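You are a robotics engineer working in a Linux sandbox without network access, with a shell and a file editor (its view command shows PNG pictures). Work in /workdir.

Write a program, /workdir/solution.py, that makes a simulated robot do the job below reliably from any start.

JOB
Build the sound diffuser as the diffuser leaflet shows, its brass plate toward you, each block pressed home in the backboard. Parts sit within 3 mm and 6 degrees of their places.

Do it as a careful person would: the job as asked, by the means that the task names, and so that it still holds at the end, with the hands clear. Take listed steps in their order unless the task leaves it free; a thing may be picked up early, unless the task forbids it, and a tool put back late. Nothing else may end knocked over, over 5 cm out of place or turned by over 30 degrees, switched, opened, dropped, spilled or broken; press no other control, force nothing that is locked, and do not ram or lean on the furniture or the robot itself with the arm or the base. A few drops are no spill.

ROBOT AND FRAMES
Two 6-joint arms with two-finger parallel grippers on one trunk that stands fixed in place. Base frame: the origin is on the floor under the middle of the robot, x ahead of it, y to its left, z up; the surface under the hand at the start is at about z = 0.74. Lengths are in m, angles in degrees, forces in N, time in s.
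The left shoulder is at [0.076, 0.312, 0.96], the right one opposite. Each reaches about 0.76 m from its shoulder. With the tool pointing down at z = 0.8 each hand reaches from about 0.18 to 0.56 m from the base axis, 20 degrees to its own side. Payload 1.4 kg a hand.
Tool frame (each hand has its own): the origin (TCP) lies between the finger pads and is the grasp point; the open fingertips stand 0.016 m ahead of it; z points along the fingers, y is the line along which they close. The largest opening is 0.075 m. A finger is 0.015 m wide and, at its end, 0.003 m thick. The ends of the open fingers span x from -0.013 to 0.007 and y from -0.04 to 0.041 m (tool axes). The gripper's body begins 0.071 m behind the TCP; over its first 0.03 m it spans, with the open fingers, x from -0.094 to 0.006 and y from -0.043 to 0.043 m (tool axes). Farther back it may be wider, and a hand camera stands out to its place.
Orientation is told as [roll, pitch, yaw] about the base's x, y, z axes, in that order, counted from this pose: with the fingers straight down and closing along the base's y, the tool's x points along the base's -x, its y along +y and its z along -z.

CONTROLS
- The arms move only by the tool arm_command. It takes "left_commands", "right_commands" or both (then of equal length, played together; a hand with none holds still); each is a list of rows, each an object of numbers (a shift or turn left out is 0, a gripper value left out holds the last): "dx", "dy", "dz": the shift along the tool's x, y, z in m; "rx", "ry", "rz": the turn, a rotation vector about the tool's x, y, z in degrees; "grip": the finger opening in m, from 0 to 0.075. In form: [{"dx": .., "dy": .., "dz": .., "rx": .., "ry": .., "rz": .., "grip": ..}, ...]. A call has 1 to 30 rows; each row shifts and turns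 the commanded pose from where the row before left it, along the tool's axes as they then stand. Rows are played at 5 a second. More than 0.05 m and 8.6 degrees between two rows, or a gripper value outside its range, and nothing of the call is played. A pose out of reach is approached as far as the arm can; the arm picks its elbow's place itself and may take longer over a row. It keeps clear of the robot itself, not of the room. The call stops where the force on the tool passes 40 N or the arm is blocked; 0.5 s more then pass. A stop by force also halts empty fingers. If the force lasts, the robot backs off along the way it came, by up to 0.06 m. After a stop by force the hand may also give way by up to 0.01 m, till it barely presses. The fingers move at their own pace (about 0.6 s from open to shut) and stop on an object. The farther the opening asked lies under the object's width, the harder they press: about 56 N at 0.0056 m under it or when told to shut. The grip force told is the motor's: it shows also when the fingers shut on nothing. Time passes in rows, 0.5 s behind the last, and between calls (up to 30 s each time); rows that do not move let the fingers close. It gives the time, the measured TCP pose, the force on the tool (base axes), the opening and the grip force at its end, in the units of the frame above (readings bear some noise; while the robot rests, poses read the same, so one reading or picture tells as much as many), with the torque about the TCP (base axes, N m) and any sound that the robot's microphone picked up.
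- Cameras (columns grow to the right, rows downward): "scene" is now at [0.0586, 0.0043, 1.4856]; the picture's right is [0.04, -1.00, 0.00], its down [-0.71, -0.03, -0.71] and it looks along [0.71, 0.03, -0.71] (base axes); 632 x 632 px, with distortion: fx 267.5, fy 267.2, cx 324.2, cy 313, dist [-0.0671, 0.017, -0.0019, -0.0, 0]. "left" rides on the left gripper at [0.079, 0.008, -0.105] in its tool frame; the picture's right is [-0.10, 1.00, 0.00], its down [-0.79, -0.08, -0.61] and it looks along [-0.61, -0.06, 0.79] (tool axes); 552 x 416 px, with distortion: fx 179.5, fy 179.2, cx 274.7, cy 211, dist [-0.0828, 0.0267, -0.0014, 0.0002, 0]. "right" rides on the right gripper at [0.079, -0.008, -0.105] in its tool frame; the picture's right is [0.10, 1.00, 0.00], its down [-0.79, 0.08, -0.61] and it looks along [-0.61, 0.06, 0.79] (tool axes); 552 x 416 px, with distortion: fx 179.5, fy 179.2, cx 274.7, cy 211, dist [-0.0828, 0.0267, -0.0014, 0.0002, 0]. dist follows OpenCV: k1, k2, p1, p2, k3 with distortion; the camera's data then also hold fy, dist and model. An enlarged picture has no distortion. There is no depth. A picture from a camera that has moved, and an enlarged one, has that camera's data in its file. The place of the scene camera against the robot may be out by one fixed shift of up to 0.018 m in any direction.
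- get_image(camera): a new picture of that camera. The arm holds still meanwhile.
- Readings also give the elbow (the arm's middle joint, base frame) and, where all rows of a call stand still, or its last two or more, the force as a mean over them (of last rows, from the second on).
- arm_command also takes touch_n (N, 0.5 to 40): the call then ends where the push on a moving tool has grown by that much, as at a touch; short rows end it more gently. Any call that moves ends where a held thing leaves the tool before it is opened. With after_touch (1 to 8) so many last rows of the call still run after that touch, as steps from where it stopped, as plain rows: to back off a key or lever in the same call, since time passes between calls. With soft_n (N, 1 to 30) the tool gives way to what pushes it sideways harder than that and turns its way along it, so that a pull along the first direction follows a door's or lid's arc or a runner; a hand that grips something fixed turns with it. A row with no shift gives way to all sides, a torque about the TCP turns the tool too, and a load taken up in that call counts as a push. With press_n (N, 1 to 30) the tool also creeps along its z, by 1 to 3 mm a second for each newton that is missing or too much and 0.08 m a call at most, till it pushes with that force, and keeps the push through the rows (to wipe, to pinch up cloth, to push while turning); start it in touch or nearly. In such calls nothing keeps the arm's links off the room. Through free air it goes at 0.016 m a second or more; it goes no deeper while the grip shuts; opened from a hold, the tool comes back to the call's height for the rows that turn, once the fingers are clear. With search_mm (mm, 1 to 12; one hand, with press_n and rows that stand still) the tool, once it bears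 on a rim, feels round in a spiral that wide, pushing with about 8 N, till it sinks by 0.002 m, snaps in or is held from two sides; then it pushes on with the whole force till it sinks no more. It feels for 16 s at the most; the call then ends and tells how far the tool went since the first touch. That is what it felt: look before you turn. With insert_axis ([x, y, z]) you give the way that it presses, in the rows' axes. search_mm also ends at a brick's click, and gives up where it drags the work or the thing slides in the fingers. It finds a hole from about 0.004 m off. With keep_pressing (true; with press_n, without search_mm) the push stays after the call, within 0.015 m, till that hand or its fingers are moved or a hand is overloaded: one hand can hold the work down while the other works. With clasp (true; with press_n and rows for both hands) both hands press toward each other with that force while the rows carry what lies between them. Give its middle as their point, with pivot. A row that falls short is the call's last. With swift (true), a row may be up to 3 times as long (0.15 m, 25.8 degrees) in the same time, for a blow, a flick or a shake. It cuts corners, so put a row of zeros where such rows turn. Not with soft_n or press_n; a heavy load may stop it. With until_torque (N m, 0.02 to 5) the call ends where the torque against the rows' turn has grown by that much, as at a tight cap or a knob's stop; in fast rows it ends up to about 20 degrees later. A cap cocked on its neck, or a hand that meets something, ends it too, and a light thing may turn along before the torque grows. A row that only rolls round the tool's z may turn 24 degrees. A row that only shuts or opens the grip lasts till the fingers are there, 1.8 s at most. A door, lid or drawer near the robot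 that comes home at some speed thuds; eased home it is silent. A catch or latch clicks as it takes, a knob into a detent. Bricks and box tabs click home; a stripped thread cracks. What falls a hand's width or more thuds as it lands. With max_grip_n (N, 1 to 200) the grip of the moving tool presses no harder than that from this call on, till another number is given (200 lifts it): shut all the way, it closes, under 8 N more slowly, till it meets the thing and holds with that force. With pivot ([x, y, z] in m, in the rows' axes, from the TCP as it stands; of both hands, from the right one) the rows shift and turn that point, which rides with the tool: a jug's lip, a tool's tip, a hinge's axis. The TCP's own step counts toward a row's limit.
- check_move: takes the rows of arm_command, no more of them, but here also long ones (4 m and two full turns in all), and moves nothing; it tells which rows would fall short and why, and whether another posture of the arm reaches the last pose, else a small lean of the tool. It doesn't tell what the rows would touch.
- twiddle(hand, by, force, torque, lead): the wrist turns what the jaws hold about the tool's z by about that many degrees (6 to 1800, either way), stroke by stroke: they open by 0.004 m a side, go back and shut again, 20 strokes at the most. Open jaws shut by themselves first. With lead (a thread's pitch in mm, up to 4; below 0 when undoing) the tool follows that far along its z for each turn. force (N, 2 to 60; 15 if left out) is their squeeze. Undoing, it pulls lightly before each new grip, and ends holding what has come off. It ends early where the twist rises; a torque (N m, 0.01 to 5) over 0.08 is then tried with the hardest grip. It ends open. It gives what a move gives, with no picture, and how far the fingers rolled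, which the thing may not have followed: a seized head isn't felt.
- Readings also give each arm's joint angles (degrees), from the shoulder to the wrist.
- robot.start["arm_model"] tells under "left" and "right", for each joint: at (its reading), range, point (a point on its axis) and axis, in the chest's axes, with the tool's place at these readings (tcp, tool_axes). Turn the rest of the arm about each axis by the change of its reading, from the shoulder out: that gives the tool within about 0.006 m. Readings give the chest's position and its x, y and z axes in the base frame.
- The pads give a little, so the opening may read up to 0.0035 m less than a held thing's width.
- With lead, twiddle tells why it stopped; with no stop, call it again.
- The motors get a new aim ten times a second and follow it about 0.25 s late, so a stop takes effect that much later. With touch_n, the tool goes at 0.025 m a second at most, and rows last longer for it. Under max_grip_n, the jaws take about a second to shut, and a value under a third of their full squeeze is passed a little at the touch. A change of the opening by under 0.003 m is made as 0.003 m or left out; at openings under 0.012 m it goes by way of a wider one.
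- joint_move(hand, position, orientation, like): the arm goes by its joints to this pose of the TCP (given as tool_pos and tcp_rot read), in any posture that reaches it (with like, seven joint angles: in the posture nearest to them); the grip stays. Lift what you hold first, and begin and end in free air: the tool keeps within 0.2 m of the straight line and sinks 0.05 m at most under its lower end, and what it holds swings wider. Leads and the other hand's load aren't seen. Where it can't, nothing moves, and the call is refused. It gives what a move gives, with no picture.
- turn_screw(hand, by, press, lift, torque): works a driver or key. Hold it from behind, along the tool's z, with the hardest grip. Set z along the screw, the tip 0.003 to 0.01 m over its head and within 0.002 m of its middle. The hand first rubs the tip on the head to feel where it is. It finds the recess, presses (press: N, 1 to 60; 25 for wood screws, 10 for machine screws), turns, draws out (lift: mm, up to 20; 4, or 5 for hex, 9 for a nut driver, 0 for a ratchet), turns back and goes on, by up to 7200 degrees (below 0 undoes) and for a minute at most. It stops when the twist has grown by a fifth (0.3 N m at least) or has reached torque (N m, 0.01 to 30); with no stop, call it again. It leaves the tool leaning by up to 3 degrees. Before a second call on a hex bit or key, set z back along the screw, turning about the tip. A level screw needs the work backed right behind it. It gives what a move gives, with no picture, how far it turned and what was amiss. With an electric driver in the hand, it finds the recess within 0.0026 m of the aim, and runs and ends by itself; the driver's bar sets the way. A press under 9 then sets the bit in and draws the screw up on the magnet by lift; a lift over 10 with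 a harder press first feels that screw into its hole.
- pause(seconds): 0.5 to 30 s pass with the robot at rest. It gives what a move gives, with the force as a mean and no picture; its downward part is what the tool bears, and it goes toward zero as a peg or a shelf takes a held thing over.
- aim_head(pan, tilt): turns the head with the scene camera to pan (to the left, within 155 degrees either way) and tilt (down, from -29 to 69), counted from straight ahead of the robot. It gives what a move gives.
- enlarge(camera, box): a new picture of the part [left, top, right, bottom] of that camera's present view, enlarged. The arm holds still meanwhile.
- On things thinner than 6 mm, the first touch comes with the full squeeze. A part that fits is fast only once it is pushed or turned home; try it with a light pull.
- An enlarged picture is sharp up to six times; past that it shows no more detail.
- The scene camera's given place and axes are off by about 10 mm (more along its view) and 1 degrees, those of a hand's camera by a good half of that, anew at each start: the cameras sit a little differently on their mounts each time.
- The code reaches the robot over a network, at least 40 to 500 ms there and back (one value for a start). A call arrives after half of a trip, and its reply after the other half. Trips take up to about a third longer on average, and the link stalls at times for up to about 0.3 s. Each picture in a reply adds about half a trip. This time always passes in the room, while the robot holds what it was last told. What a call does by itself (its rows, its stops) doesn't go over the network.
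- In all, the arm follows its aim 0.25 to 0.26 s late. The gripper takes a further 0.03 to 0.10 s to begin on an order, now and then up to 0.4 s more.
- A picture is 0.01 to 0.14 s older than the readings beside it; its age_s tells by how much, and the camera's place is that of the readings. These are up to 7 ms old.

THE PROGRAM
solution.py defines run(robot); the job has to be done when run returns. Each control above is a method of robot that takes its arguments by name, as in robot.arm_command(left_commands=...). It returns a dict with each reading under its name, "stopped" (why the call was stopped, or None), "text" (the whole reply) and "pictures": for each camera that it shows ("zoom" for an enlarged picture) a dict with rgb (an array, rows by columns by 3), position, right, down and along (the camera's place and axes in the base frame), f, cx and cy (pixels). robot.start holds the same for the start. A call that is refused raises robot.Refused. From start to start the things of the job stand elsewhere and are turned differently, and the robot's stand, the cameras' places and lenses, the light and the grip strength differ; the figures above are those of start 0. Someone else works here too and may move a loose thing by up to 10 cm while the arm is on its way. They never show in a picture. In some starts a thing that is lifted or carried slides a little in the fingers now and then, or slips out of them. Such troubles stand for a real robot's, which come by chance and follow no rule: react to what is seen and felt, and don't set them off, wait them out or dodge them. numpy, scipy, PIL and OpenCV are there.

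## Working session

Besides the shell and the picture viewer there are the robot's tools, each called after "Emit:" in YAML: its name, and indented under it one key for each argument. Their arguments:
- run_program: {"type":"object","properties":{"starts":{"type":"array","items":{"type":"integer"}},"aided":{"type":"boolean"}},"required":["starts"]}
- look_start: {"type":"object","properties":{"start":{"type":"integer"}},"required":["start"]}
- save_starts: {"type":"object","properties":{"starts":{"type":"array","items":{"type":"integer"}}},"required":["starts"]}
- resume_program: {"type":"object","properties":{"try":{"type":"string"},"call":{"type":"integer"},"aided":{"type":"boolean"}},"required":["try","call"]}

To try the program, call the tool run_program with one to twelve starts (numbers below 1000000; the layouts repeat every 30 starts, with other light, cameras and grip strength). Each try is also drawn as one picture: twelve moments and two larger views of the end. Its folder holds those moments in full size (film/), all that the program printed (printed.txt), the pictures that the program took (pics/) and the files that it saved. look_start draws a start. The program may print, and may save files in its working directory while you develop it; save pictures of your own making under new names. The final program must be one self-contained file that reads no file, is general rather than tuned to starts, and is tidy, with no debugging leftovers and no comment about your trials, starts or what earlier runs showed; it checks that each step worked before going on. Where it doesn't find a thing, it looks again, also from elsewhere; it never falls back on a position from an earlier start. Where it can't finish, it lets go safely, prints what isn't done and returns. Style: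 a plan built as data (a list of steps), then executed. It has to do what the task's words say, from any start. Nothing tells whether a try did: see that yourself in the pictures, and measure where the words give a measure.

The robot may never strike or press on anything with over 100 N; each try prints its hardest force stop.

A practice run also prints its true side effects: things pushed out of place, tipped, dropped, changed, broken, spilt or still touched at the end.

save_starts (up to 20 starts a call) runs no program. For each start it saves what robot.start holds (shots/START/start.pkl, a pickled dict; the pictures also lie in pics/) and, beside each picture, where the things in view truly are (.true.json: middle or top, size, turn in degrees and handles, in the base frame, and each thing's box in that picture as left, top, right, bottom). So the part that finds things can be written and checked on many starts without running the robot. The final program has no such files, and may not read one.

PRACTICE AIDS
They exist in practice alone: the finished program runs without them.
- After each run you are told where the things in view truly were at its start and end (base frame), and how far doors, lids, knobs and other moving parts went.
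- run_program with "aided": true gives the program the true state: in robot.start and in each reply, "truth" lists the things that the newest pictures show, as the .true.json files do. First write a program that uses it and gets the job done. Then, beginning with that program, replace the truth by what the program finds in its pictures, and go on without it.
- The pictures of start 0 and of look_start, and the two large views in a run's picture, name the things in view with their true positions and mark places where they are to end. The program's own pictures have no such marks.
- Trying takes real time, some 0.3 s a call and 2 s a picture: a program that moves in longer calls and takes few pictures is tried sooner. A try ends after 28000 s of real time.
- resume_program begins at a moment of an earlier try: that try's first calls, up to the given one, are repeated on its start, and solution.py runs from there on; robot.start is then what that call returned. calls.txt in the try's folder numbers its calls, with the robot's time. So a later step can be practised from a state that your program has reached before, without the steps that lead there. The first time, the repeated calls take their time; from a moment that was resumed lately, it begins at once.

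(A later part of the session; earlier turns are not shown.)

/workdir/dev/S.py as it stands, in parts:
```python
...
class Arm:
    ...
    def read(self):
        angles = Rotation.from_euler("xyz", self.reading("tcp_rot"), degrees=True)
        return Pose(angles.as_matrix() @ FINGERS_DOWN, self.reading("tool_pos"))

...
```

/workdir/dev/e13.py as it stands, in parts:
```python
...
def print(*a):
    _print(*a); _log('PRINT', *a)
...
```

```bash
cd /workdir/dev; cat p2_fit.py p3_hand_vision.py
```

```text
# ---------------------------------------------------------------- fitting solids to pictures

def sample(image, pixels):
    """The image's values at the pixels, an array of shape (n, m, 2)."""
    pixels = np.asarray(pixels, np.float32)
    return cv2.remap(image, pixels[..., 0], pixels[..., 1], cv2.INTER_LINEAR, borderMode=cv2.BORDER_CONSTANT)


def camera_pose(picture):
    axes = np.c_[picture["right"], picture["down"], picture["along"]]
    return Pose(Rotation.from_matrix(axes).as_matrix(), np.array(picture["position"], float))


class View:
    """An enlarged (undistorted) picture. The camera rides on the rig, whose pose a fit may correct."""

    def __init__(self, picture, rig, mount, spacing=9.0):
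        self.rgb = np.asarray(picture["rgb"], np.float32)
        self.f, self.centre = picture["f"], np.array([picture["cx"], picture["cy"]])
        self.size = np.array(self.rgb.shape[1::-1])
        self.rig, self.mount, self.spacing = rig, mount, spacing
        smooth = cv2.GaussianBlur(self.rgb, (0, 0), 1.0)
        level = 8 * (cv2.GaussianBlur(self.rgb.mean(axis=2), (0, 0), 6.0) + 20)[..., None]
        self.gx = cv2.Sobel(smooth, cv2.CV_32F, 1, 0) / level
        self.gy = cv2.Sobel(smooth, cv2.CV_32F, 0, 1) / level
        self.maps = {}

    @property
    def camera(self):
        return self.rig @ self.mount

    def project(self, points, camera=None):
        camera = camera or self.camera
        local = (points - camera.p) @ camera.R
        return self.centre + self.f * local[..., :2] / np.maximum(local[..., 2:], 1e-3)

    def ground_point(self, pixels, heights):
        """Where the lines of sight through the pixels come down to the heights."""
        rays = (pixels - self.centre) / self.f @ self.camera.R.T[:2] + self.camera.R[:, 2]
        return self.camera.p + rays * ((heights - self.camera.p[2]) / np.minimum(rays[..., 2], -0.01))[..., None]

    def holds(self, pixels, margin=3):
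        return np.all((pixels > margin) & (pixels < self.size - 1 - margin), axis=-1)

    def colours(self, points):
        return sample(self.rgb, self.project(points).reshape(-1, points.shape[-2], 2)).reshape(points.shape)

    def edge_maps(self, blur):
        """How strongly edges of each of eight directions stand out near each pixel."""
        if blur not in self.maps:
            layers = []
            for angle in np.arange(8) * np.pi / 8:
                across = cv2.GaussianBlur(self.gx * np.float32(np.cos(angle)) + self.gy * np.float32(np.sin(angle)),
                                          (0, 0), 1.0)
                along = self.gy * np.float32(np.cos(angle)) - self.gx * np.float32(np.sin(angle))
                power = np.linalg.norm(across, axis=2) - 1.5 * np.linalg.norm(along, axis=2)
                layers.append(cv2.GaussianBlur(edge_strength(power), (0, 0), blur))
            self.maps[blur] = np.array(layers)
        return self.maps[blur]

    def edge_support(self, pixels, normals, blur):
        """Mean edge strength under each set of model pixels."""
        bins = np.round(np.arctan2(normals[..., 1], normals[..., 0]) * 8 / np.pi).astype(int) % 8
        spots = np.clip(np.round(pixels), 0, self.size - 1).astype(int)
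        return (self.edge_maps(blur)[bins, spots[..., 1], spots[..., 0]] * self.holds(pixels, 0)).mean(axis=-1)


def edge_strength(gradient):
    square = np.maximum(gradient, 0) ** 2
    return square / (square + 0.045 ** 2)


def hidden(eye, points, solids):
    """Which points lie behind or inside any of the convex solids, seen from the eye."""
    rays = points - eye
    reach = 1 - 0.0015 / np.linalg.norm(rays, axis=1)
    result = np.zeros(len(points), bool)
    for planes in solids:
        rate = rays @ planes[:, :3].T
        cross = -(planes[:, :3] @ eye + planes[:, 3]) / np.where(np.abs(rate) < 1e-9, 1e-9, rate)
        enter = np.where(rate < -1e-9, cross, 0).max(axis=1)
        leave = np.where(rate >= -1e-9, cross, np.inf).min(axis=1)
        result |= (enter < leave - 1e-4) & (enter < reach)
    return result


def edge_points(view, body, solids):
    """Points on the body's edges that the camera sees: rows of (point, direction, darker side), in its own axes."""
    edges = body.visible_edges()
    camera = view.camera
    sight = body.pose.inverse().apply(camera.p) - (edges[:, 0] + edges[:, 1]) / 2
    sight /= np.linalg.norm(sight, axis=1, keepdims=True)
    facing = np.maximum((sight * edges[:, 2]).sum(axis=1), (sight * edges[:, 3]).sum(axis=1))
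    edges = edges[facing > 0.04]
    ends = view.project(body.pose.apply(edges[:, :2]))
    counts = np.clip(np.linalg.norm(ends[:, 1] - ends[:, 0], axis=1) / view.spacing, 1, 40).astype(int)
    edges = np.repeat(edges, counts, axis=0)
    share = np.concatenate([(np.arange(n) + 0.75) / (n + 0.5) for n in counts] + [[]])[:, None]
    span = edges[:, 1] - edges[:, 0]
    points = np.stack([edges[:, 0] + share * span, span / np.linalg.norm(span, axis=1, keepdims=True),
                       edges[:, 4]], axis=1)
    world = body.pose.apply(points[:, 0])
    keep = view.holds(view.project(world)) & ((world - camera.p) @ camera.R[:, 2] > 0.02)
    return points[keep][~hidden(camera.p, world[keep], solids)]


def projected_edges(view, pose, points):
    """World points, pixels, unit normals in the picture, and the sign of the brightness step along each normal."""
    world = pose.apply(points[:, 0])
    pixels = view.project(world)
    along = view.project(world + 1e-4 * points[:, 1] @ pose.R.T) - pixels
    normals = along[:, ::-1] * [-1, 1] / (np.linalg.norm(along, axis=1, keepdims=True) + 1e-12)
    darker = view.project(world + 1e-4 * points[:, 2] @ pose.R.T) - pixels
    return world, pixels, normals, -np.sign(np.round((darker * normals).sum(axis=1), 6))


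def find_edges(view, pixels, normals, signs, width):
    """For each model pixel: how far along its normal the picture's edge lies, and how sure that is (0 to 1)."""
    reach = int(2.5 * width) + 2
    steps = np.arange(-reach, reach + 1.0)
    gradient = 0
    for aside in (-3, 0, 3):
        spots = (pixels + aside * normals[:, ::-1] * [1, -1])[:, None] + steps[:, None] * normals[:, None]
        gradient = gradient + (sample(view.gx, spots) * normals[:, :1, None]
                               + sample(view.gy, spots) * normals[:, 1:, None]) / 3
    power = np.linalg.norm(gradient, axis=2) * (gradient.sum(axis=2) * signs[:, None] >= 0)
    before, here, after = power[:, :-2], power[:, 1:-1], power[:, 2:]
    offsets = steps[1:-1] + np.clip(0.5 * (after - before) / np.maximum(2 * here - before - after, 1e-9), -1, 1)
    weights = ((here > before) & (here >= after)) * edge_strength(here) * np.exp(-0.5 * (offsets / width) ** 2)
    sharpened = weights ** 2
    return (sharpened * offsets).sum(axis=1) / (sharpened.sum(axis=1) + 1e-12), weights.max(axis=1)


def spread(shift, lift, lean, yaw):
    """Prior spreads of a twist: sideways and upward (m), leaning and about the vertical (degrees)."""
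    return np.diag(np.r_[shift, shift, lift, np.radians([lean, lean, yaw])])


FIXED = np.zeros((6, 6))


def fit(view, rig_freedom, movers, solids, widths):
    """Moves the rig and the bodies so that their edges fall on those of the picture.

    movers lists (body, freedom). A freedom is a matrix whose columns are the twists of one standard deviation;
    solids() gives all that hides edges. Returns for each body the count of points seen and their support (0 to 1).
    """
    count = 6 * (1 + len(movers))
    state = np.zeros(count)
    rig, starts = view.rig, [body.pose for body, _ in movers]
    for index, width in enumerate(widths):
        if index % 3 == 0:
            hiding = solids()
            points = [edge_points(view, body, hiding) for body, _ in movers]
            owner = np.repeat(np.arange(len(movers)), [len(some) for some in points])
        if len(owner) == 0:
            return [(0, 0.0)] * len(movers)
        parts = [projected_edges(view, body.pose, some) for (body, _), some in zip(movers, points)]
        world, pixels, normals, signs = (np.concatenate(column) for column in zip(*parts))
        offsets, weights = find_edges(view, pixels, normals, signs, width)
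        camera = view.camera
        depth = (world - camera.p) @ camera.R[:, 2]
        slope = np.c_[view.f * normals, -((pixels - view.centre) * normals).sum(axis=1)] / depth[:, None]
        slope = slope @ camera.R.T
        jacobian = np.zeros((len(owner), count))
        jacobian[:, :6] = -np.c_[slope, np.cross(world - view.rig.p, slope)] @ rig_freedom
        for k, (body, freedom) in enumerate(movers):
            own = owner == k
            jacobian[own, 6 * k + 6:6 * k + 12] = np.c_[slope[own], np.cross(world[own] - body.pose.p,
                                                                               slope[own])] @ freedom
        weighted = jacobian.T * weights / max(width, 1.5) ** 2
        state += np.linalg.solve(weighted @ jacobian + np.eye(count), weighted @ offsets - state)
        view.rig = rig.nudged(rig_freedom @ state[:6])
        for k, (body, freedom) in enumerate(movers):
            body.pose = starts[k].nudged(freedom @ state[6 * k + 6:6 * k + 12])
    return [(int((owner == k).sum()), float(weights[owner == k].sum() / max((owner == k).sum(), 1)))
            for k in range(len(movers))]


def narrowing(width):
    """Search widths (pixels) from the given one down to the finest."""
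    return [w for w in (14, 12, 10, 8, 8, 6, 6, 4, 4, 3, 3, 2, 2, 2, 1.5, 1.5, 1.5) if w <= width]


def solids_of(bodies):
    return [box.planes() for body in bodies for box in body.boxes()]


def support_of(results):
    """The support of all the points of a fit together."""
    return sum(count * support for count, support in results) / max(sum(count for count, _ in results), 1)


def grid(reach, step):
    """Level shifts as far as the reach along x and along y."""
    x, y = (np.arange(-int(far / step), int(far / step) + 1) * step for far in np.broadcast_to(reach, 2))
    return np.stack(np.broadcast_arrays(x[:, None], y, 0.0), axis=-1).reshape(-1, 3)


def shift_support(view, body, solids, shifts, blur):
    """How well the picture's edges agree with the body's for each of the shifts."""
    points = edge_points(view, body, solids_of([body]) + solids)
    if len(points) == 0:
        return np.zeros(len(shifts))
    world, _, normals, _ = projected_edges(view, body.pose, points[::len(points) // 110 + 1])
    return np.concatenate([view.edge_support(view.project(world + some[:, None]), normals, blur)
                           for some in np.array_split(shifts, len(shifts) // 2000 + 1)])


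def pose_search(view, body, solids, poses, shifts, blur=2.0):
    """Tries the body in each pose with each shift, and leaves it where the picture's edges agree best."""
    supports = []
    for body.pose in poses:
        supports.append(shift_support(view, body, solids, shifts, blur))
    pose, shift = np.unravel_index(np.argmax(supports), np.shape(supports))
    body.pose = poses[pose].shifted(shifts[shift])

# ---------------------------------------------------------------- the gripper as its own camera sees it

def gripper_parts(gap):
    """The fingers and the body in the tool's axes, each as sections (z, low x, low y, high x, high y) along z."""
    inner = gap / 2 - 0.001
    finger = np.array([[0.017, -0.010, inner, 0.007, inner + 0.005], [-0.044, -0.080, inner, 0.008, inner + 0.02],
                       [-0.052, -0.096, inner, 0.008, inner + 0.023], [-0.072, -0.096, inner, 0.008, inner + 0.027]])
    body = np.array([[-0.07, -0.095, -0.044, 0.008, 0.044], [-0.2, -0.095, -0.044, 0.008, 0.044]])
    return [finger, finger[:, [0, 1, 4, 3, 2]] * [1, 1, -1, 1, -1], body]


def gripper_solids(tool, gap):
    hulls = [np.vstack([box_corners([x0, y0, z], [x1, y1, z]) for z, x0, y0, x1, y1 in part])
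             for part in gripper_parts(gap)]
    return [placed_planes(hull_planes(hull), tool) for hull in hulls]


def fingertip(gap, side):
    """The corner of the fingertip that stands highest in the hand's picture."""
    return np.array([0.005, side * (gap / 2 + 0.0016), 0.015])


def mount_from_fingertips(view, gap):
    """The camera's true place on the tool, from where the open fingertips show against the bare table."""
    mount = view.mount
    grey = cv2.GaussianBlur(view.rgb.max(axis=2), (0, 0), 1.0)
    tips = np.array([fingertip(gap, side) for side in (-1, 1)])
    seen, reach = [], int(0.12 * view.f)
    for u, v in view.project(tips, mount).astype(int):
        left, top = max(u - reach, 0), max(v - reach, 0)
        window = grey[top:v + reach, left:u + reach]
        finger, table = np.percentile(window, 3), np.median(window[:5])
        dark = (window < 0.65 * finger + 0.35 * table).astype(np.uint8)
        dark = cv2.morphologyEx(dark, cv2.MORPH_OPEN, np.ones((9, 3)))
        count, labels, stats, _ = cv2.connectedComponentsWithStats(dark)
        if count < 2 or table < finger + 40:
            return None
        rows, columns = np.nonzero(labels == 1 + stats[1:, cv2.CC_STAT_AREA].argmax())
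        if rows.min() == 0 or np.ptp(columns[rows <= rows.min() + 5]) > 0.035 * view.f:
            return None
        seen.append([left + columns[rows <= rows.min() + 5].mean(), top + rows.min()])
    freedom, state = spread(0.008, 0.008, 0.6, 0.6), np.zeros(6)

    def miss(at):
        return (view.project(tips, mount.nudged(freedom @ at)) - seen).ravel()

    for _ in range(5):
        slope = np.array([(miss(state + 1e-3 * e) - miss(state)) / 1e-3 for e in np.eye(6)]).T
        state -= np.linalg.solve(slope.T @ slope + np.eye(6), slope.T @ miss(state) + state)
    return mount.nudged(freedom @ state) if np.abs(state).max() < 4 else None


def swing_search(view, bodies, solids, reach, rolls):
    """The likeliest few rig poses among those that turn the camera by up to reach degrees and roll it."""
    parts = [projected_edges(view, body.pose, edge_points(view, body, solids)) for body in bodies]
    world, _, normals, _ = (np.concatenate(column) for column in zip(*parts))
    if len(world) < 10:
        return [view.rig]
    every = len(world) // 220 + 1
    camera, step = view.camera, 3.0 / view.f
    rays = (world[::every] - camera.p) @ camera.R
    line = np.arange(-int(np.radians(reach) / step), int(np.radians(reach) / step) + 1) * step
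    swings = np.array([(a, b, np.radians(c)) for c in rolls for a in line for b in line])
    support = []
    for some in np.array_split(swings, len(rolls)):
        local = rays @ turn(some)
        support.append(view.edge_support(view.centre + view.f * local[..., :2] / local[..., 2:], normals[::every], 2.5))
    support, rigs = np.concatenate(support), []
    for _ in range(3):
        best = swings[support.argmax()]
        rigs.append(Pose(camera.R @ turn(best), camera.p) @ view.mount.inverse())
        support[np.linalg.norm((swings - best)[:, :2], axis=1) < 3.5 * step] = -1
    return rigs


def look_nearby(view, block, solids):
    """Moves the block to where the picture shows it, if that is close by; gives the count of points and their support."""
    start = block.pose
    pose_search(view, block, solids(), [start.nudged(np.radians([0, 0, 0, 0, 0, yaw])) for yaw in range(-12, 13, 4)],
                grid(0.0091, 0.0015))
    (count, support), = fit(view, FIXED, [(block, spread(0.002, 0, 0, 3))], solids, narrowing(4))
    if count < 10 or support < 0.55:
        block.pose, support = start, 0.0
    return count, support


def slip_freedom(tool, block):
    """How a held block may lie otherwise than thought: it can slide between the pads and swing about their axis."""
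    turns = tool.R * np.radians([0.7, 3, 0.7])
    return np.block([[tool.R * [0.003, 0.001, 0.003], np.cross(turns.T, block.pose.p - tool.p).T],
                     [np.zeros((3, 3)), turns]])


def locate_held(view, held, solids):
    """Where the picture shows the block in the hand (in the tool's axes), and how well its edges agree there."""
    tool, results = view.rig, []
    unmoved, slid = Block(held.kind, tool @ held.pose), Block(held.kind, IDENTITY)
    swings = [tool @ Pose(turn(np.radians(swing) * Y), np.zeros(3)) @ held.pose for swing in range(-28, 29, 4)]
    pose_search(view, slid, solids, swings, grid(0.0141, 0.002) @ tool.R.T[[0, 2, 1]], blur=2.5)
    for block, bonus in ((unmoved, 0.06), (slid, 0)):
        (_, support), = fit(view, FIXED, [(block, slip_freedom(tool, block))],
                            lambda: solids + solids_of([block]), narrowing(10 if bonus else 4))
        results.append((support + bonus, support, block))
    _, support, block = max(results, key=lambda result: result[0])
    return tool.inverse() @ block.pose, support
```

```bash
cd /workdir; cat > dev/g6.py <<'E'
import re,glob,numpy as np,collections
num=r'\[\s*([-\d.]+)\s+([-\d.]+)\s+([-\d.]+)\s*\]'
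D=collections.defaultdict(list)
for f in sorted(glob.glob('runs/02[1246]_*/log.txt')):
    L=open(f).read().split('\n')
    for i,l in enumerate(L):
        if '  move' in l and 'held off' in l:
            m=np.array(re.search('miss '+num,l).groups(),float); h=np.array(re.search('held off '+num,l).groups(),float)
            t=h[2]-m[2]
            for top in (12,25,50,75,100):
                if abs(t-(top-8))<0.6 and np.abs(h[:2]).max()<6 and '  look' in L[i+1] and 'held off' in L[i+1]:
                    h2=np.array(re.search('held off '+num,L[i+1]).groups(),float)
                    D[top].append(round(top-h2[2],1))
for k in sorted(D): print(k,len(D[k]),sorted(D[k]))
E
python3 dev/g6.py
```

```text
Traceback (most recent call last):
  File "/workdir/dev/g6.py", line 8, in <module>
    m=np.array(re.search('miss '+num,l).groups(),float); h=np.array(re.search('held off '+num,l).groups(),float)
                                                                    ^^^^^^^^^^^^^^^^^^^^^^^^^^^^^^^^^^^
AttributeError: 'NoneType' object has no attribute 'groups'
```

```bash
cd /workdir; cat > dev/g6.py <<'E'
import re,glob,numpy as np,collections
def vec(key,l): return np.array(re.search(key+r' \[([^\]]*)\]',l).group(1).split(),float)
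D=collections.defaultdict(list)
for f in sorted(glob.glob('runs/02[1246]_*/log.txt')):
    L=open(f).read().split('\n')
    for i,l in enumerate(L):
        if '  move' in l and 'held off' in l:
            m=vec('miss',l); h=vec('held off',l)
            t=h[2]-m[2]
            for top in (12,25,50,75,100):
                if abs(t-(top-8))<0.6 and np.abs(h[:2]).max()<6 and '  look' in L[i+1] and 'held off' in L[i+1]:
                    h2=vec('held off',L[i+1])
                    D[top].append(round(float(top-h2[2]),1))
for k in sorted(D): print(k,len(D[k]),sorted(D[k]))
E
python3 dev/g6.py
```

```text
12 102 [4.6, 4.8, 4.9, 4.9, 5.0, 5.0, 5.2, 5.4, 5.4, 5.5, 5.5, 5.5, 5.5, 5.5, 5.5, 5.6, 5.6, 5.7, 5.7, 5.8, 5.8, 5.8, 5.9, 5.9, 6.0, 6.0, 6.1, 6.1, 6.1, 6.1, 6.2, 6.2, 6.2, 6.3, 6.3, 6.3, 6.4, 6.4, 6.4, 6.4, 6.4, 6.5, 6.5, 6.5, 6.5, 6.6, 6.6, 6.6, 6.6, 6.7, 6.7, 6.7, 6.7, 6.7, 6.7, 6.8, 6.8, 6.8, 6.8, 6.8, 6.8, 6.9, 6.9, 6.9, 7.0, 7.1, 7.1, 7.2, 7.2, 7.2, 7.3, 7.3, 7.4, 7.5, 7.5, 7.5, 7.5, 7.5, 7.5, 7.6, 7.6, 7.6, 7.6, 7.6, 7.6, 7.6, 7.7, 7.8, 7.8, 7.8, 7.9, 8.1, 8.1, 8.1, 8.2, 8.4, 8.4, 8.5, 8.7, 8.7, 9.0, 9.7]
25 363 [-0.9, -0.6, -0.5, -0.4, -0.3, -0.3, -0.3, -0.3, -0.2, 0.0, 0.1, 0.2, 0.7, 0.7, 1.2, 1.2, 1.5, 2.0, 2.1, 2.2, 2.4, 2.4, 2.6, 2.6, 2.6, 2.7, 2.8, 2.8, 2.8, 3.0, 3.1, 3.2, 3.2, 3.4, 3.4, 3.5, 3.5, 3.5, 3.6, 3.6, 3.7, 3.7, 3.9, 3.9, 3.9, 3.9, 4.0, 4.0, 4.0, 4.0, 4.1, 4.1, 4.2, 4.2, 4.2, 4.2, 4.2, 4.2, 4.2, 4.3, 4.3, 4.3, 4.3, 4.4, 4.4, 4.5, 4.5, 4.5, 4.5, 4.5, 4.6, 4.6, 4.6, 4.6, 4.6, 4.6, 4.6, 4.6, 4.6, 4.7, 4.7, 4.7, 4.7, 4.7, 4.8, 4.8, 4.8, 4.8, 4.8, 4.8, 4.8, 4.9, 4.9, 4.9, 4.9, 4.9, 4.9, 5.0, 5.0, 5.0, 5.0, 5.0, 5.0, 5.1, 5.1, 5.1, 5.1, 5.1, 5.1, 5.1, 5.1, 5.2, 5.2, 5.2, 5.2, 5.2, 5.2, 5.2, 5.2, 5.3, 5.3, 5.3, 5.3, 5.3, 5.3, 5.3, 5.3, 5.4, 5.4, 5.4, 5.4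, 5.4, 5.4, 5.4, 5.4, 5.4, 5.4, 5.4, 5.4, 5.4, 5.5, 5.5, 5.5, 5.6, 5.6, 5.6, 5.6, 5.6, 5.6, 5.6, 5.6, 5.6, 5.7, 5.7, 5.7, 5.7, 5.7, 5.7, 5.7, 5.7, 5.7, 5.7, 5.8, 5.8, 5.8, 5.8, 5.8, 5.8, 5.8, 5.8, 5.9, 5.9, 5.9, 5.9, 5.9, 6.0, 6.0, 6.0, 6.0, 6.0, 6.0, 6.0, 6.0, 6.0, 6.0, 6.1, 6.1, 6.1, 6.1, 6.1, 6.1, 6.2, 6.2, 6.2, 6.2, 6.2, 6.3, 6.3, 6.3, 6.3, 6.3, 6.4, 6.4, 6.4, 6.4, 6.4, 6.4, 6.4, 6.4, 6.4, 6.4, 6.5, 6.5, 6.5, 6.5, 6.5, 6.5, 6.5, 6.5, 6.5, 6.6, 6.6, 6.6, 6.6, 6.6, 6.6, 6.6, 6.6, 6.7, 6.7, 6.7, 6.7, 6.7, 6.7, 6.7, 6.8, 6.8, 6.9, 6.9, 6.9, 6.9, 6.9, 7.0, 7.0, 7.0, 7.0, 7.0, 7.0, 7.0, 7.0, 7.0, 7.0, 7.0, 7.1, 7.1, 7.1, 7.1, 7.1, 7.1, 7.1, 7.1, 7.2, 7.2, 7.2, 7.2, 7.2, 7.2, 7.3, 7.3, 7.3, 7.3, 7.3, 7.3, 7.3, 7.3, 7.4, 7.5, 7.5, 7.5, 7.5, 7.5, 7.5, 7.5, 7.5, 7.6, 7.6, 7.6, 7.6, 7.6, 7.7, 7.7, 7.7, 7.7, 7.7, 7.7, 7.8, 7.8, 7.9, 7.9, 7.9, 7.9, 7.9, 7.9, 8.0, 8.1, 8.2, 8.2, 8.2, 8.2, 8.3, 8.3, 8.4, 8.5, 8.5, 8.6, 8.6, 8.6, 8.7, 8.7, 8.8, 8.8, 8.8, 8.9, 8.9, 9.0, 9.1, 9.1, 9.2, 9.3, 9.4, 9.4, 9.5, 9.7, 9.9, 9.9, 10.0, 10.0, 10.1, 10.1, 10.1, 10.2, 10.2, 10.3, 10.3, 10.5, 10.5, 10.6, 10.7, 10.7, 10.9, 10.9, 10.9, 11.1, 11.1, 11.2, 11.5, 11.9, 12.0, 12.1, 12.2, 12.3, 13.2, 13.5]
50 120 [-0.7, 0.0, 0.8, 1.8, 2.6, 3.0, 3.1, 3.3, 3.4, 3.6, 3.7, 3.8, 3.8, 4.0, 4.2, 4.2, 4.3, 4.3, 4.4, 4.6, 4.7, 4.7, 4.7, 4.8, 4.8, 5.0, 5.0, 5.0, 5.0, 5.0, 5.1, 5.3, 5.3, 5.3, 5.4, 5.4, 5.4, 5.5, 5.6, 5.6, 5.6, 5.6, 5.6, 5.6, 5.6, 5.7, 5.7, 5.7, 5.9, 5.9, 6.0, 6.0, 6.0, 6.0, 6.1, 6.1, 6.2, 6.2, 6.2, 6.3, 6.3, 6.3, 6.4, 6.4, 6.5, 6.5, 6.5, 6.5, 6.6, 6.6, 6.7, 6.8, 6.8, 6.9, 7.0, 7.0, 7.0, 7.0, 7.0, 7.1, 7.1, 7.2, 7.3, 7.4, 7.4, 7.6, 7.6, 7.7, 7.7, 7.7, 7.8, 7.9, 8.1, 8.1, 8.1, 8.2, 8.3, 8.3, 8.3, 8.4, 8.5, 8.6, 8.6, 8.7, 8.7, 9.1, 9.2, 9.7, 9.8, 9.8, 9.9, 10.1, 10.8, 10.8, 11.4, 12.1, 12.2, 12.5, 12.9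, 15.6]
75 31 [4.4, 4.4, 5.1, 5.2, 5.9, 5.9, 6.0, 6.2, 6.7, 6.7, 6.9, 7.1, 7.5, 7.5, 7.5, 7.6, 7.7, 7.9, 8.0, 8.7, 8.8, 9.2, 9.2, 9.5, 9.6, 9.7, 9.8, 9.9, 10.0, 11.1, 11.6]
```

```bash
cd /workdir; grep -n -B12 -A6 "does not reach" runs/026_start1/log.txt | cut -c1-260 | head -60; cat dev/m5.py
```

```text
173-[ 137  219.3]   move left 4 to [ 300.  400. 1000.] miss [-0.6  0.3  3.8] F [-0.4 -0.3 -1.4] gap 0.0553 
174-[ 138  219.3] ODD medium block [0.505, 0.145, 0.77] yaw -158.0 tilt 90
175-[ 140  219.3]  find_loose 2.9s [('m', 'FALLEN', [478, 146, 770], [0.35, 0.94, 0.0])]
176-[ 140  219.3] survey 3.2s board [489.8 -41.  772. ] 0.0 [('t', 421, -296, 762, -4), ('e', 481, -372, 762, 6), ('t', 500, -297, 762, 82), ('e', 503, 213, 762, 3), ('e', 583, 213, 762, 1), ('t', 581, -298, 762, -4), ('m', 501, -222, 762, -2), ('t', 484, 289,
177-[ 140  219.3] search_by_hand
178-[ 140  219.3] choose ('medium', (1, 0)) 2.8s left ('m', 'FALLEN', [478, 146, 770], [0.35, 0.94, 0.0]) yaw 69 slant 15 z [0.09, 0.24, -0.97] tib [-6.8  0.  23.2] open 0.055999999999999994 cost 14.3 near 0.04
179-[ 141  229.7]   move left 4 to [477.7 144.5 897. ] miss [-2.  -1.6  0.4] F [-3.   2.1 -0.3] gap 0.0553 
180-[ 142  229.7]   look left 0.2s sup 0.90 n 134 err [-31.4  -4.4   3.1] [ 0.4 -0.9 -0.3] low [] 
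181-[ 142  229.7]  find_loose 1.1s [('m', 'FALLEN', [479, 145, 770], [0.36, 0.93, 0.0])]
182-[ 142  229.7] examine 1.2s ('m', 'FALLEN', [478, 146, 770], [0.35, 0.94, 0.0]) -> ('m', 'FALLEN', [479, 145, 770], [0.36, 0.93, 0.0]) 
183-[ 142  229.7] choose ('medium', (1, 0)) 3.3s left ('m', 'FALLEN', [479, 145, 770], [0.36, 0.93, 0.0]) yaw -111 slant 5 z [0.03, 0.08, -1.0] tib [ 7.   0.  36.9] open 0.055999999999999994 cost 13.7 near 0.04
184-[ 142  229.7] pick
185:[ 142  229.7] PRINT Seat the medium block of row 2, column 1: the left arm does not reach [0.483 0.156 0.837]
186-[ 142  229.7] regroup
187-[ 143  238.1]   move left 4 to [ 300.  400. 1000.] miss [-1.1  0.1  3. ] F [-0.3 -0.1 -0.8] gap 0.0553 
188-[ 144  238.1] survey 0.2s board [489.8 -41.  772. ] 0.0 [('t', 421, -296, 762, -4), ('e', 481, -372, 762, 6), ('t', 500, -297, 762, 82), ('e', 502, 214, 762, 2), ('e', 583, 213, 762, 1), ('t', 581, -298, 762, -4), ('m', 501, -222, 762, -2), ('t', 483, 289,
189-[ 144  238.1] search_by_hand
190-[ 144  238.1] choose ('medium', (1, 0)) 14.8s left ('t', 483, 289, 762, 1) yaw 1 slant 15 z [0.26, 0.0, -0.97] tib [-1.8  0.  69.3] open 0.055999999999999994 cost 1.0 near 0.45
191-[ 144  238.1] pick
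from m1 import *
rng=np.random.default_rng(int(sys.argv[1]))
mode=sys.argv[2]
def scatter(job):
    for b in job.scene.loose: b.pose=b.pose.nudged(np.r_[rng.normal(0,.001,2),0,0,0,np.radians(rng.normal(0,1))])
    W=Pose(turn(np.radians(rng.normal(0,.5))*Z),np.r_[rng.normal(0,.008,2),0])
    for b in job.scene.bodies()+[job.scene.leaflet]: b.pose=W@b.pose
for trial in range(int(sys.argv[3])):
    job=nominal(); sc=job.scene; scatter(job); pl=job.planner
    order=[(kind,cell) for kind in HEIGHTS for cell in sorted(sc.design) if sc.design[cell]==kind]
    if mode=='nominal':
        r=simulate(job,verbose=False); print(trial,r[:3]); print('\n'.join(r[3]),flush=True); continue
    n=rng.integers(0,14); simulate(job,steps=n); kind,cell=order[n]; take=pl.take_for(kind,cell); b=take.block; home=b.pose
    while True:
        if mode=='moved':
            a=rng.uniform(0,2*np.pi); b.pose=home.nudged(np.r_[rng.uniform(.02,.08)*np.array([np.cos(a),np.sin(a)]),0,0,0,0])
            if np.all(np.abs(sc.tray.pose.inverse().apply(b.corners())[:,:2])<TRAY[:2]/2) and min(box.distance(block_points(b)).min() for box in sc.obstacles(b) if box.pose is not sc.tray.pose)>.008: break
        else:
            R=turn(rng.uniform(0,2*np.pi)*Z)@turn((np.pi/2 if mode=='lying' else np.pi)*Y); xy=home.p[:2]+rng.normal(0,.05,2)
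            b.pose=grounded(kind,Pose(R,-R[:,2]*b.height/2)).shifted(np.r_[xy,FLOOR_Z])
            inside=np.all(np.abs(sc.tray.pose.inverse().apply(b.middle)[:2])<TRAY[:2]/2)
            if not inside: b.pose=b.pose.shifted(-.01*Z)
            if min(box.distance(block_points(b)).min() for box in sc.obstacles(b) if not inside or box.pose is not sc.tray.pose)>.001: break
    head=f'{trial} step {n} {B(b)}'
    r=simulate(job,verbose=False); print(head,r[0],'moves',r[1],f'worst {r[2]:.0f}s'); 
    if r[3]: print('\n'.join(r[3]),flush=True)
```

```bash
cd /workdir; grep -v '  move\|  look\|  push\|  grip' runs/026_start10/log.txt | sed -n '/\[ 3[3-9][0-9] /p' | cut -c1-330 | head -40; cat dev/m1.py | head -60
```

```text
[ 338  509.2] press
[ 339  512.9]    !! arm_command ['heard: snap'] 
[ 341  515.3] choose ('extra tall', (1, 4)) 0.1s right ('e', 504, -376, 762, 7) yaw 7 slant 25 z [0.42, 0.05, -0.91] tib [-5.  0. 90.] open 0.052 cost -0.5 near None
[ 341  515.3] pick
[ 349  528.2] lower
[ 350  529.3] INJECT drop
[ 351  532.3]    !! arm_command ['heard: thud'] 
[ 351  532.3] PRINT Seat the extra tall block of row 2, column 5: injected drop
[ 351  532.3] regroup
[ 353  535.2] ODD extra tall block [0.598, -0.174, 0.77] yaw -86.0 tilt 90
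[ 355  535.2]  find_loose 2.9s []
[ 357  535.2]  find_loose 3.3s [('e', 'FALLEN', [575, -178, 789], [0.99, 0.03, -0.12])]
[ 357  535.2] survey 6.4s board [509.5 -43.9 772. ] 0.5 [('e', 'FALLEN', [575, -178, 789], [0.99, 0.03, -0.12])] lacking {}
[ 357  535.2] search_by_hand
[ 357  535.2] choose ('extra tall', (1, 4)) 1.3s none
[ 357  535.2] PRINT Seat the extra tall block of row 2, column 5: no hand can bring a extra tall block to its socket
[ 357  535.2] regroup
[ 358  535.2] survey 0.2s board [509.5 -43.8 772. ] 0.5 [('e', 'FALLEN', [575, -178, 789], [0.99, 0.03, -0.12])] lacking {}
[ 358  535.2] search_by_hand
[ 358  535.2] choose ('extra tall', (1, 4)) 1.4s none
[ 358  535.2] PRINT Seat the extra tall block of row 2, column 5: no hand can bring a extra tall block to its socket
[ 358  535.2] regroup
[ 359  535.2] survey 0.2s board [509.5 -43.8 772. ] 0.5 [('e', 'FALLEN', [575, -178, 789], [0.99, 0.03, -0.12])] lacking {}
[ 359  535.2] search_by_hand
[ 359  535.2] choose ('extra tall', (1, 4)) 1.4s none
[ 359  535.2] PRINT Seat the extra tall block of row 2, column 5: no hand can bring a extra tall block to its socket
[ 359  535.2] regroup
[ 360  535.2] survey 0.2s board [509.5 -43.9 772. ] 0.5 [('e', 'FALLEN', [575, -178, 789], [0.99, 0.03, -0.12])] lacking {}
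[ 360  535.2] search_by_hand
[ 360  535.2] choose ('extra tall', (1, 4)) 1.4s none
[ 360  535.2] PRINT Seat the extra tall block of row 2, column 5: no hand can bring a extra tall block to its socket
[ 360  535.2] regroup
[ 361  535.2] survey 0.2s board [509.5 -43.9 772. ] 0.5 [('e', 'FALLEN', [575, -178, 789], [0.99, 0.03, -0.12])] lacking {}
[ 361  535.2] search_by_hand
[ 361  535.2] choose ('extra tall', (1, 4)) 1.3s none
[ 361  535.2] PRINT Seat the extra tall block of row 2, column 5: no hand can bring a extra tall block to its socket
[ 361  535.2] regroup
[ 362  535.2] survey 0.2s board [509.5 -43.8 772. ] 0.5 [('e', 'FALLEN', [575, -178, 789], [0.99, 0.03, -0.12])] lacking {}
[ 362  535.2] search_by_hand
[ 362  535.2] choose ('extra tall', (1, 4)) 1.3s none
"""offline planner scenarios"""
from g1 import *
_base=[None]
def nominal(seed=None):
    if _base[0] is None: _base[0]=fresh(7)[0]
    job=Job(Fake(7,[])); sc=job.scene; b=_base[0].scene; W=Pose(np.eye(3),np.r_[np.array([.52,-.035])-b.board.pose.p[:2],0])
    sc.design=b.design; sc.leaflet=Box(W@b.leaflet.pose,b.leaflet.low,b.leaflet.high)
    sc.board=Board(upright(.52,-.035,.772,0),b.design); sc.tray=Tray(upright(.56,-.035,.75,0))
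    sc.loose=[Block(k,upright(x,y,.762,np.radians(yaw+90))) for k,x,y,yaw in TRUE]
    for bl in sc.loose: bl.examined=True
    return job
def B(b): return f"{b.kind[0]}({b.middle[0]*1e3:.0f},{b.middle[1]*1e3:.0f})"+('' if b.standing else f" lying z={np.round(b.pose.R[:,2],2).tolist()}")
def T(t): return f"yaw {np.degrees(t.yaw):.0f} slant {slant(t):.0f}{'-' if t.R[0,2]<0 else ''}"
def simulate(job,steps=None,verbose=True,disturb=None):
    sc=job.scene; pl=job.planner; moves=0; worst=0; out=[]
    order=[(kind,cell) for kind in HEIGHTS for cell in sorted(sc.design) if sc.design[cell]==kind]
    for n,(kind,cell) in enumerate(order[:steps]):
        if cell in sc.board.seated: continue
        for it in range(8):
            t0=time.process_time(); take=pl.next_take(kind,cell); dt=time.process_time()-t0; worst=max(worst,dt)
            if not take: out.append(f'  {n} {kind} {cell} NO TAKE {dt:.1f}s'); return False,moves,worst,out
            line=f'  {n} {kind} {cell} {take.arm.hand} {B(take.block)} {T(take.tool)} open {take.opening} cost {take.cost:.1f} {dt:.1f}s'
            sc.loose.remove(take.block)
            if take.near is None:
                sc.board.seated[cell]=kind
                if verbose or take.cost>9: out.append(line)
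                break
            arm=take.arm; arm.held=Block(take.block.kind,squared_up(take.grip.inverse())); arm.angles=arm.kinematics.inverse([take.tool])[0][0]
            t0=time.process_time()
            try: place=pl.place_for(arm,take.near)
            except Trouble as t: out.append(line+' -> '+str(t)); return False,moves,worst,out
            nb=Block(take.block.kind,place.rest); nb.put_down=nb.examined=True; sc.loose.append(nb); moves+=1
            out.append(line+f' -> {B(nb)} {T(place.release@arm.held.pose.inverse())} cost {place.cost:.1f} {time.process_time()-t0:.1f}s'); arm.held=None
        else: out.append('  LOOP'); return False,moves,worst,out
    return True,moves,worst,out
if __name__=='__main__':
    job=nominal(); r=simulate(job); print(r[:3]); print('\n'.join(r[3]))
    for arm in job.arms:
        for name,p in (('park',leaning([0.30, 0.40 * arm.side, 1.0], 25)),('c1',leaning([.423-.15,.22*arm.side,OVER_ALL],0)),('c2',leaning([.423-.18,.28*arm.side,OVER_ALL],0)),('c3',leaning([.423-.2,.16*arm.side,OVER_ALL],0)),('c4',leaning([.423-.05,-.035+.17*arm.side,OVER_ALL+.03],10))):
            print(arm.hand,name,arm.strain([p]),Relief([ROBOT_BODY],CLEAR).lift(p.apply(gripper_points(.075,arm.side))))
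```

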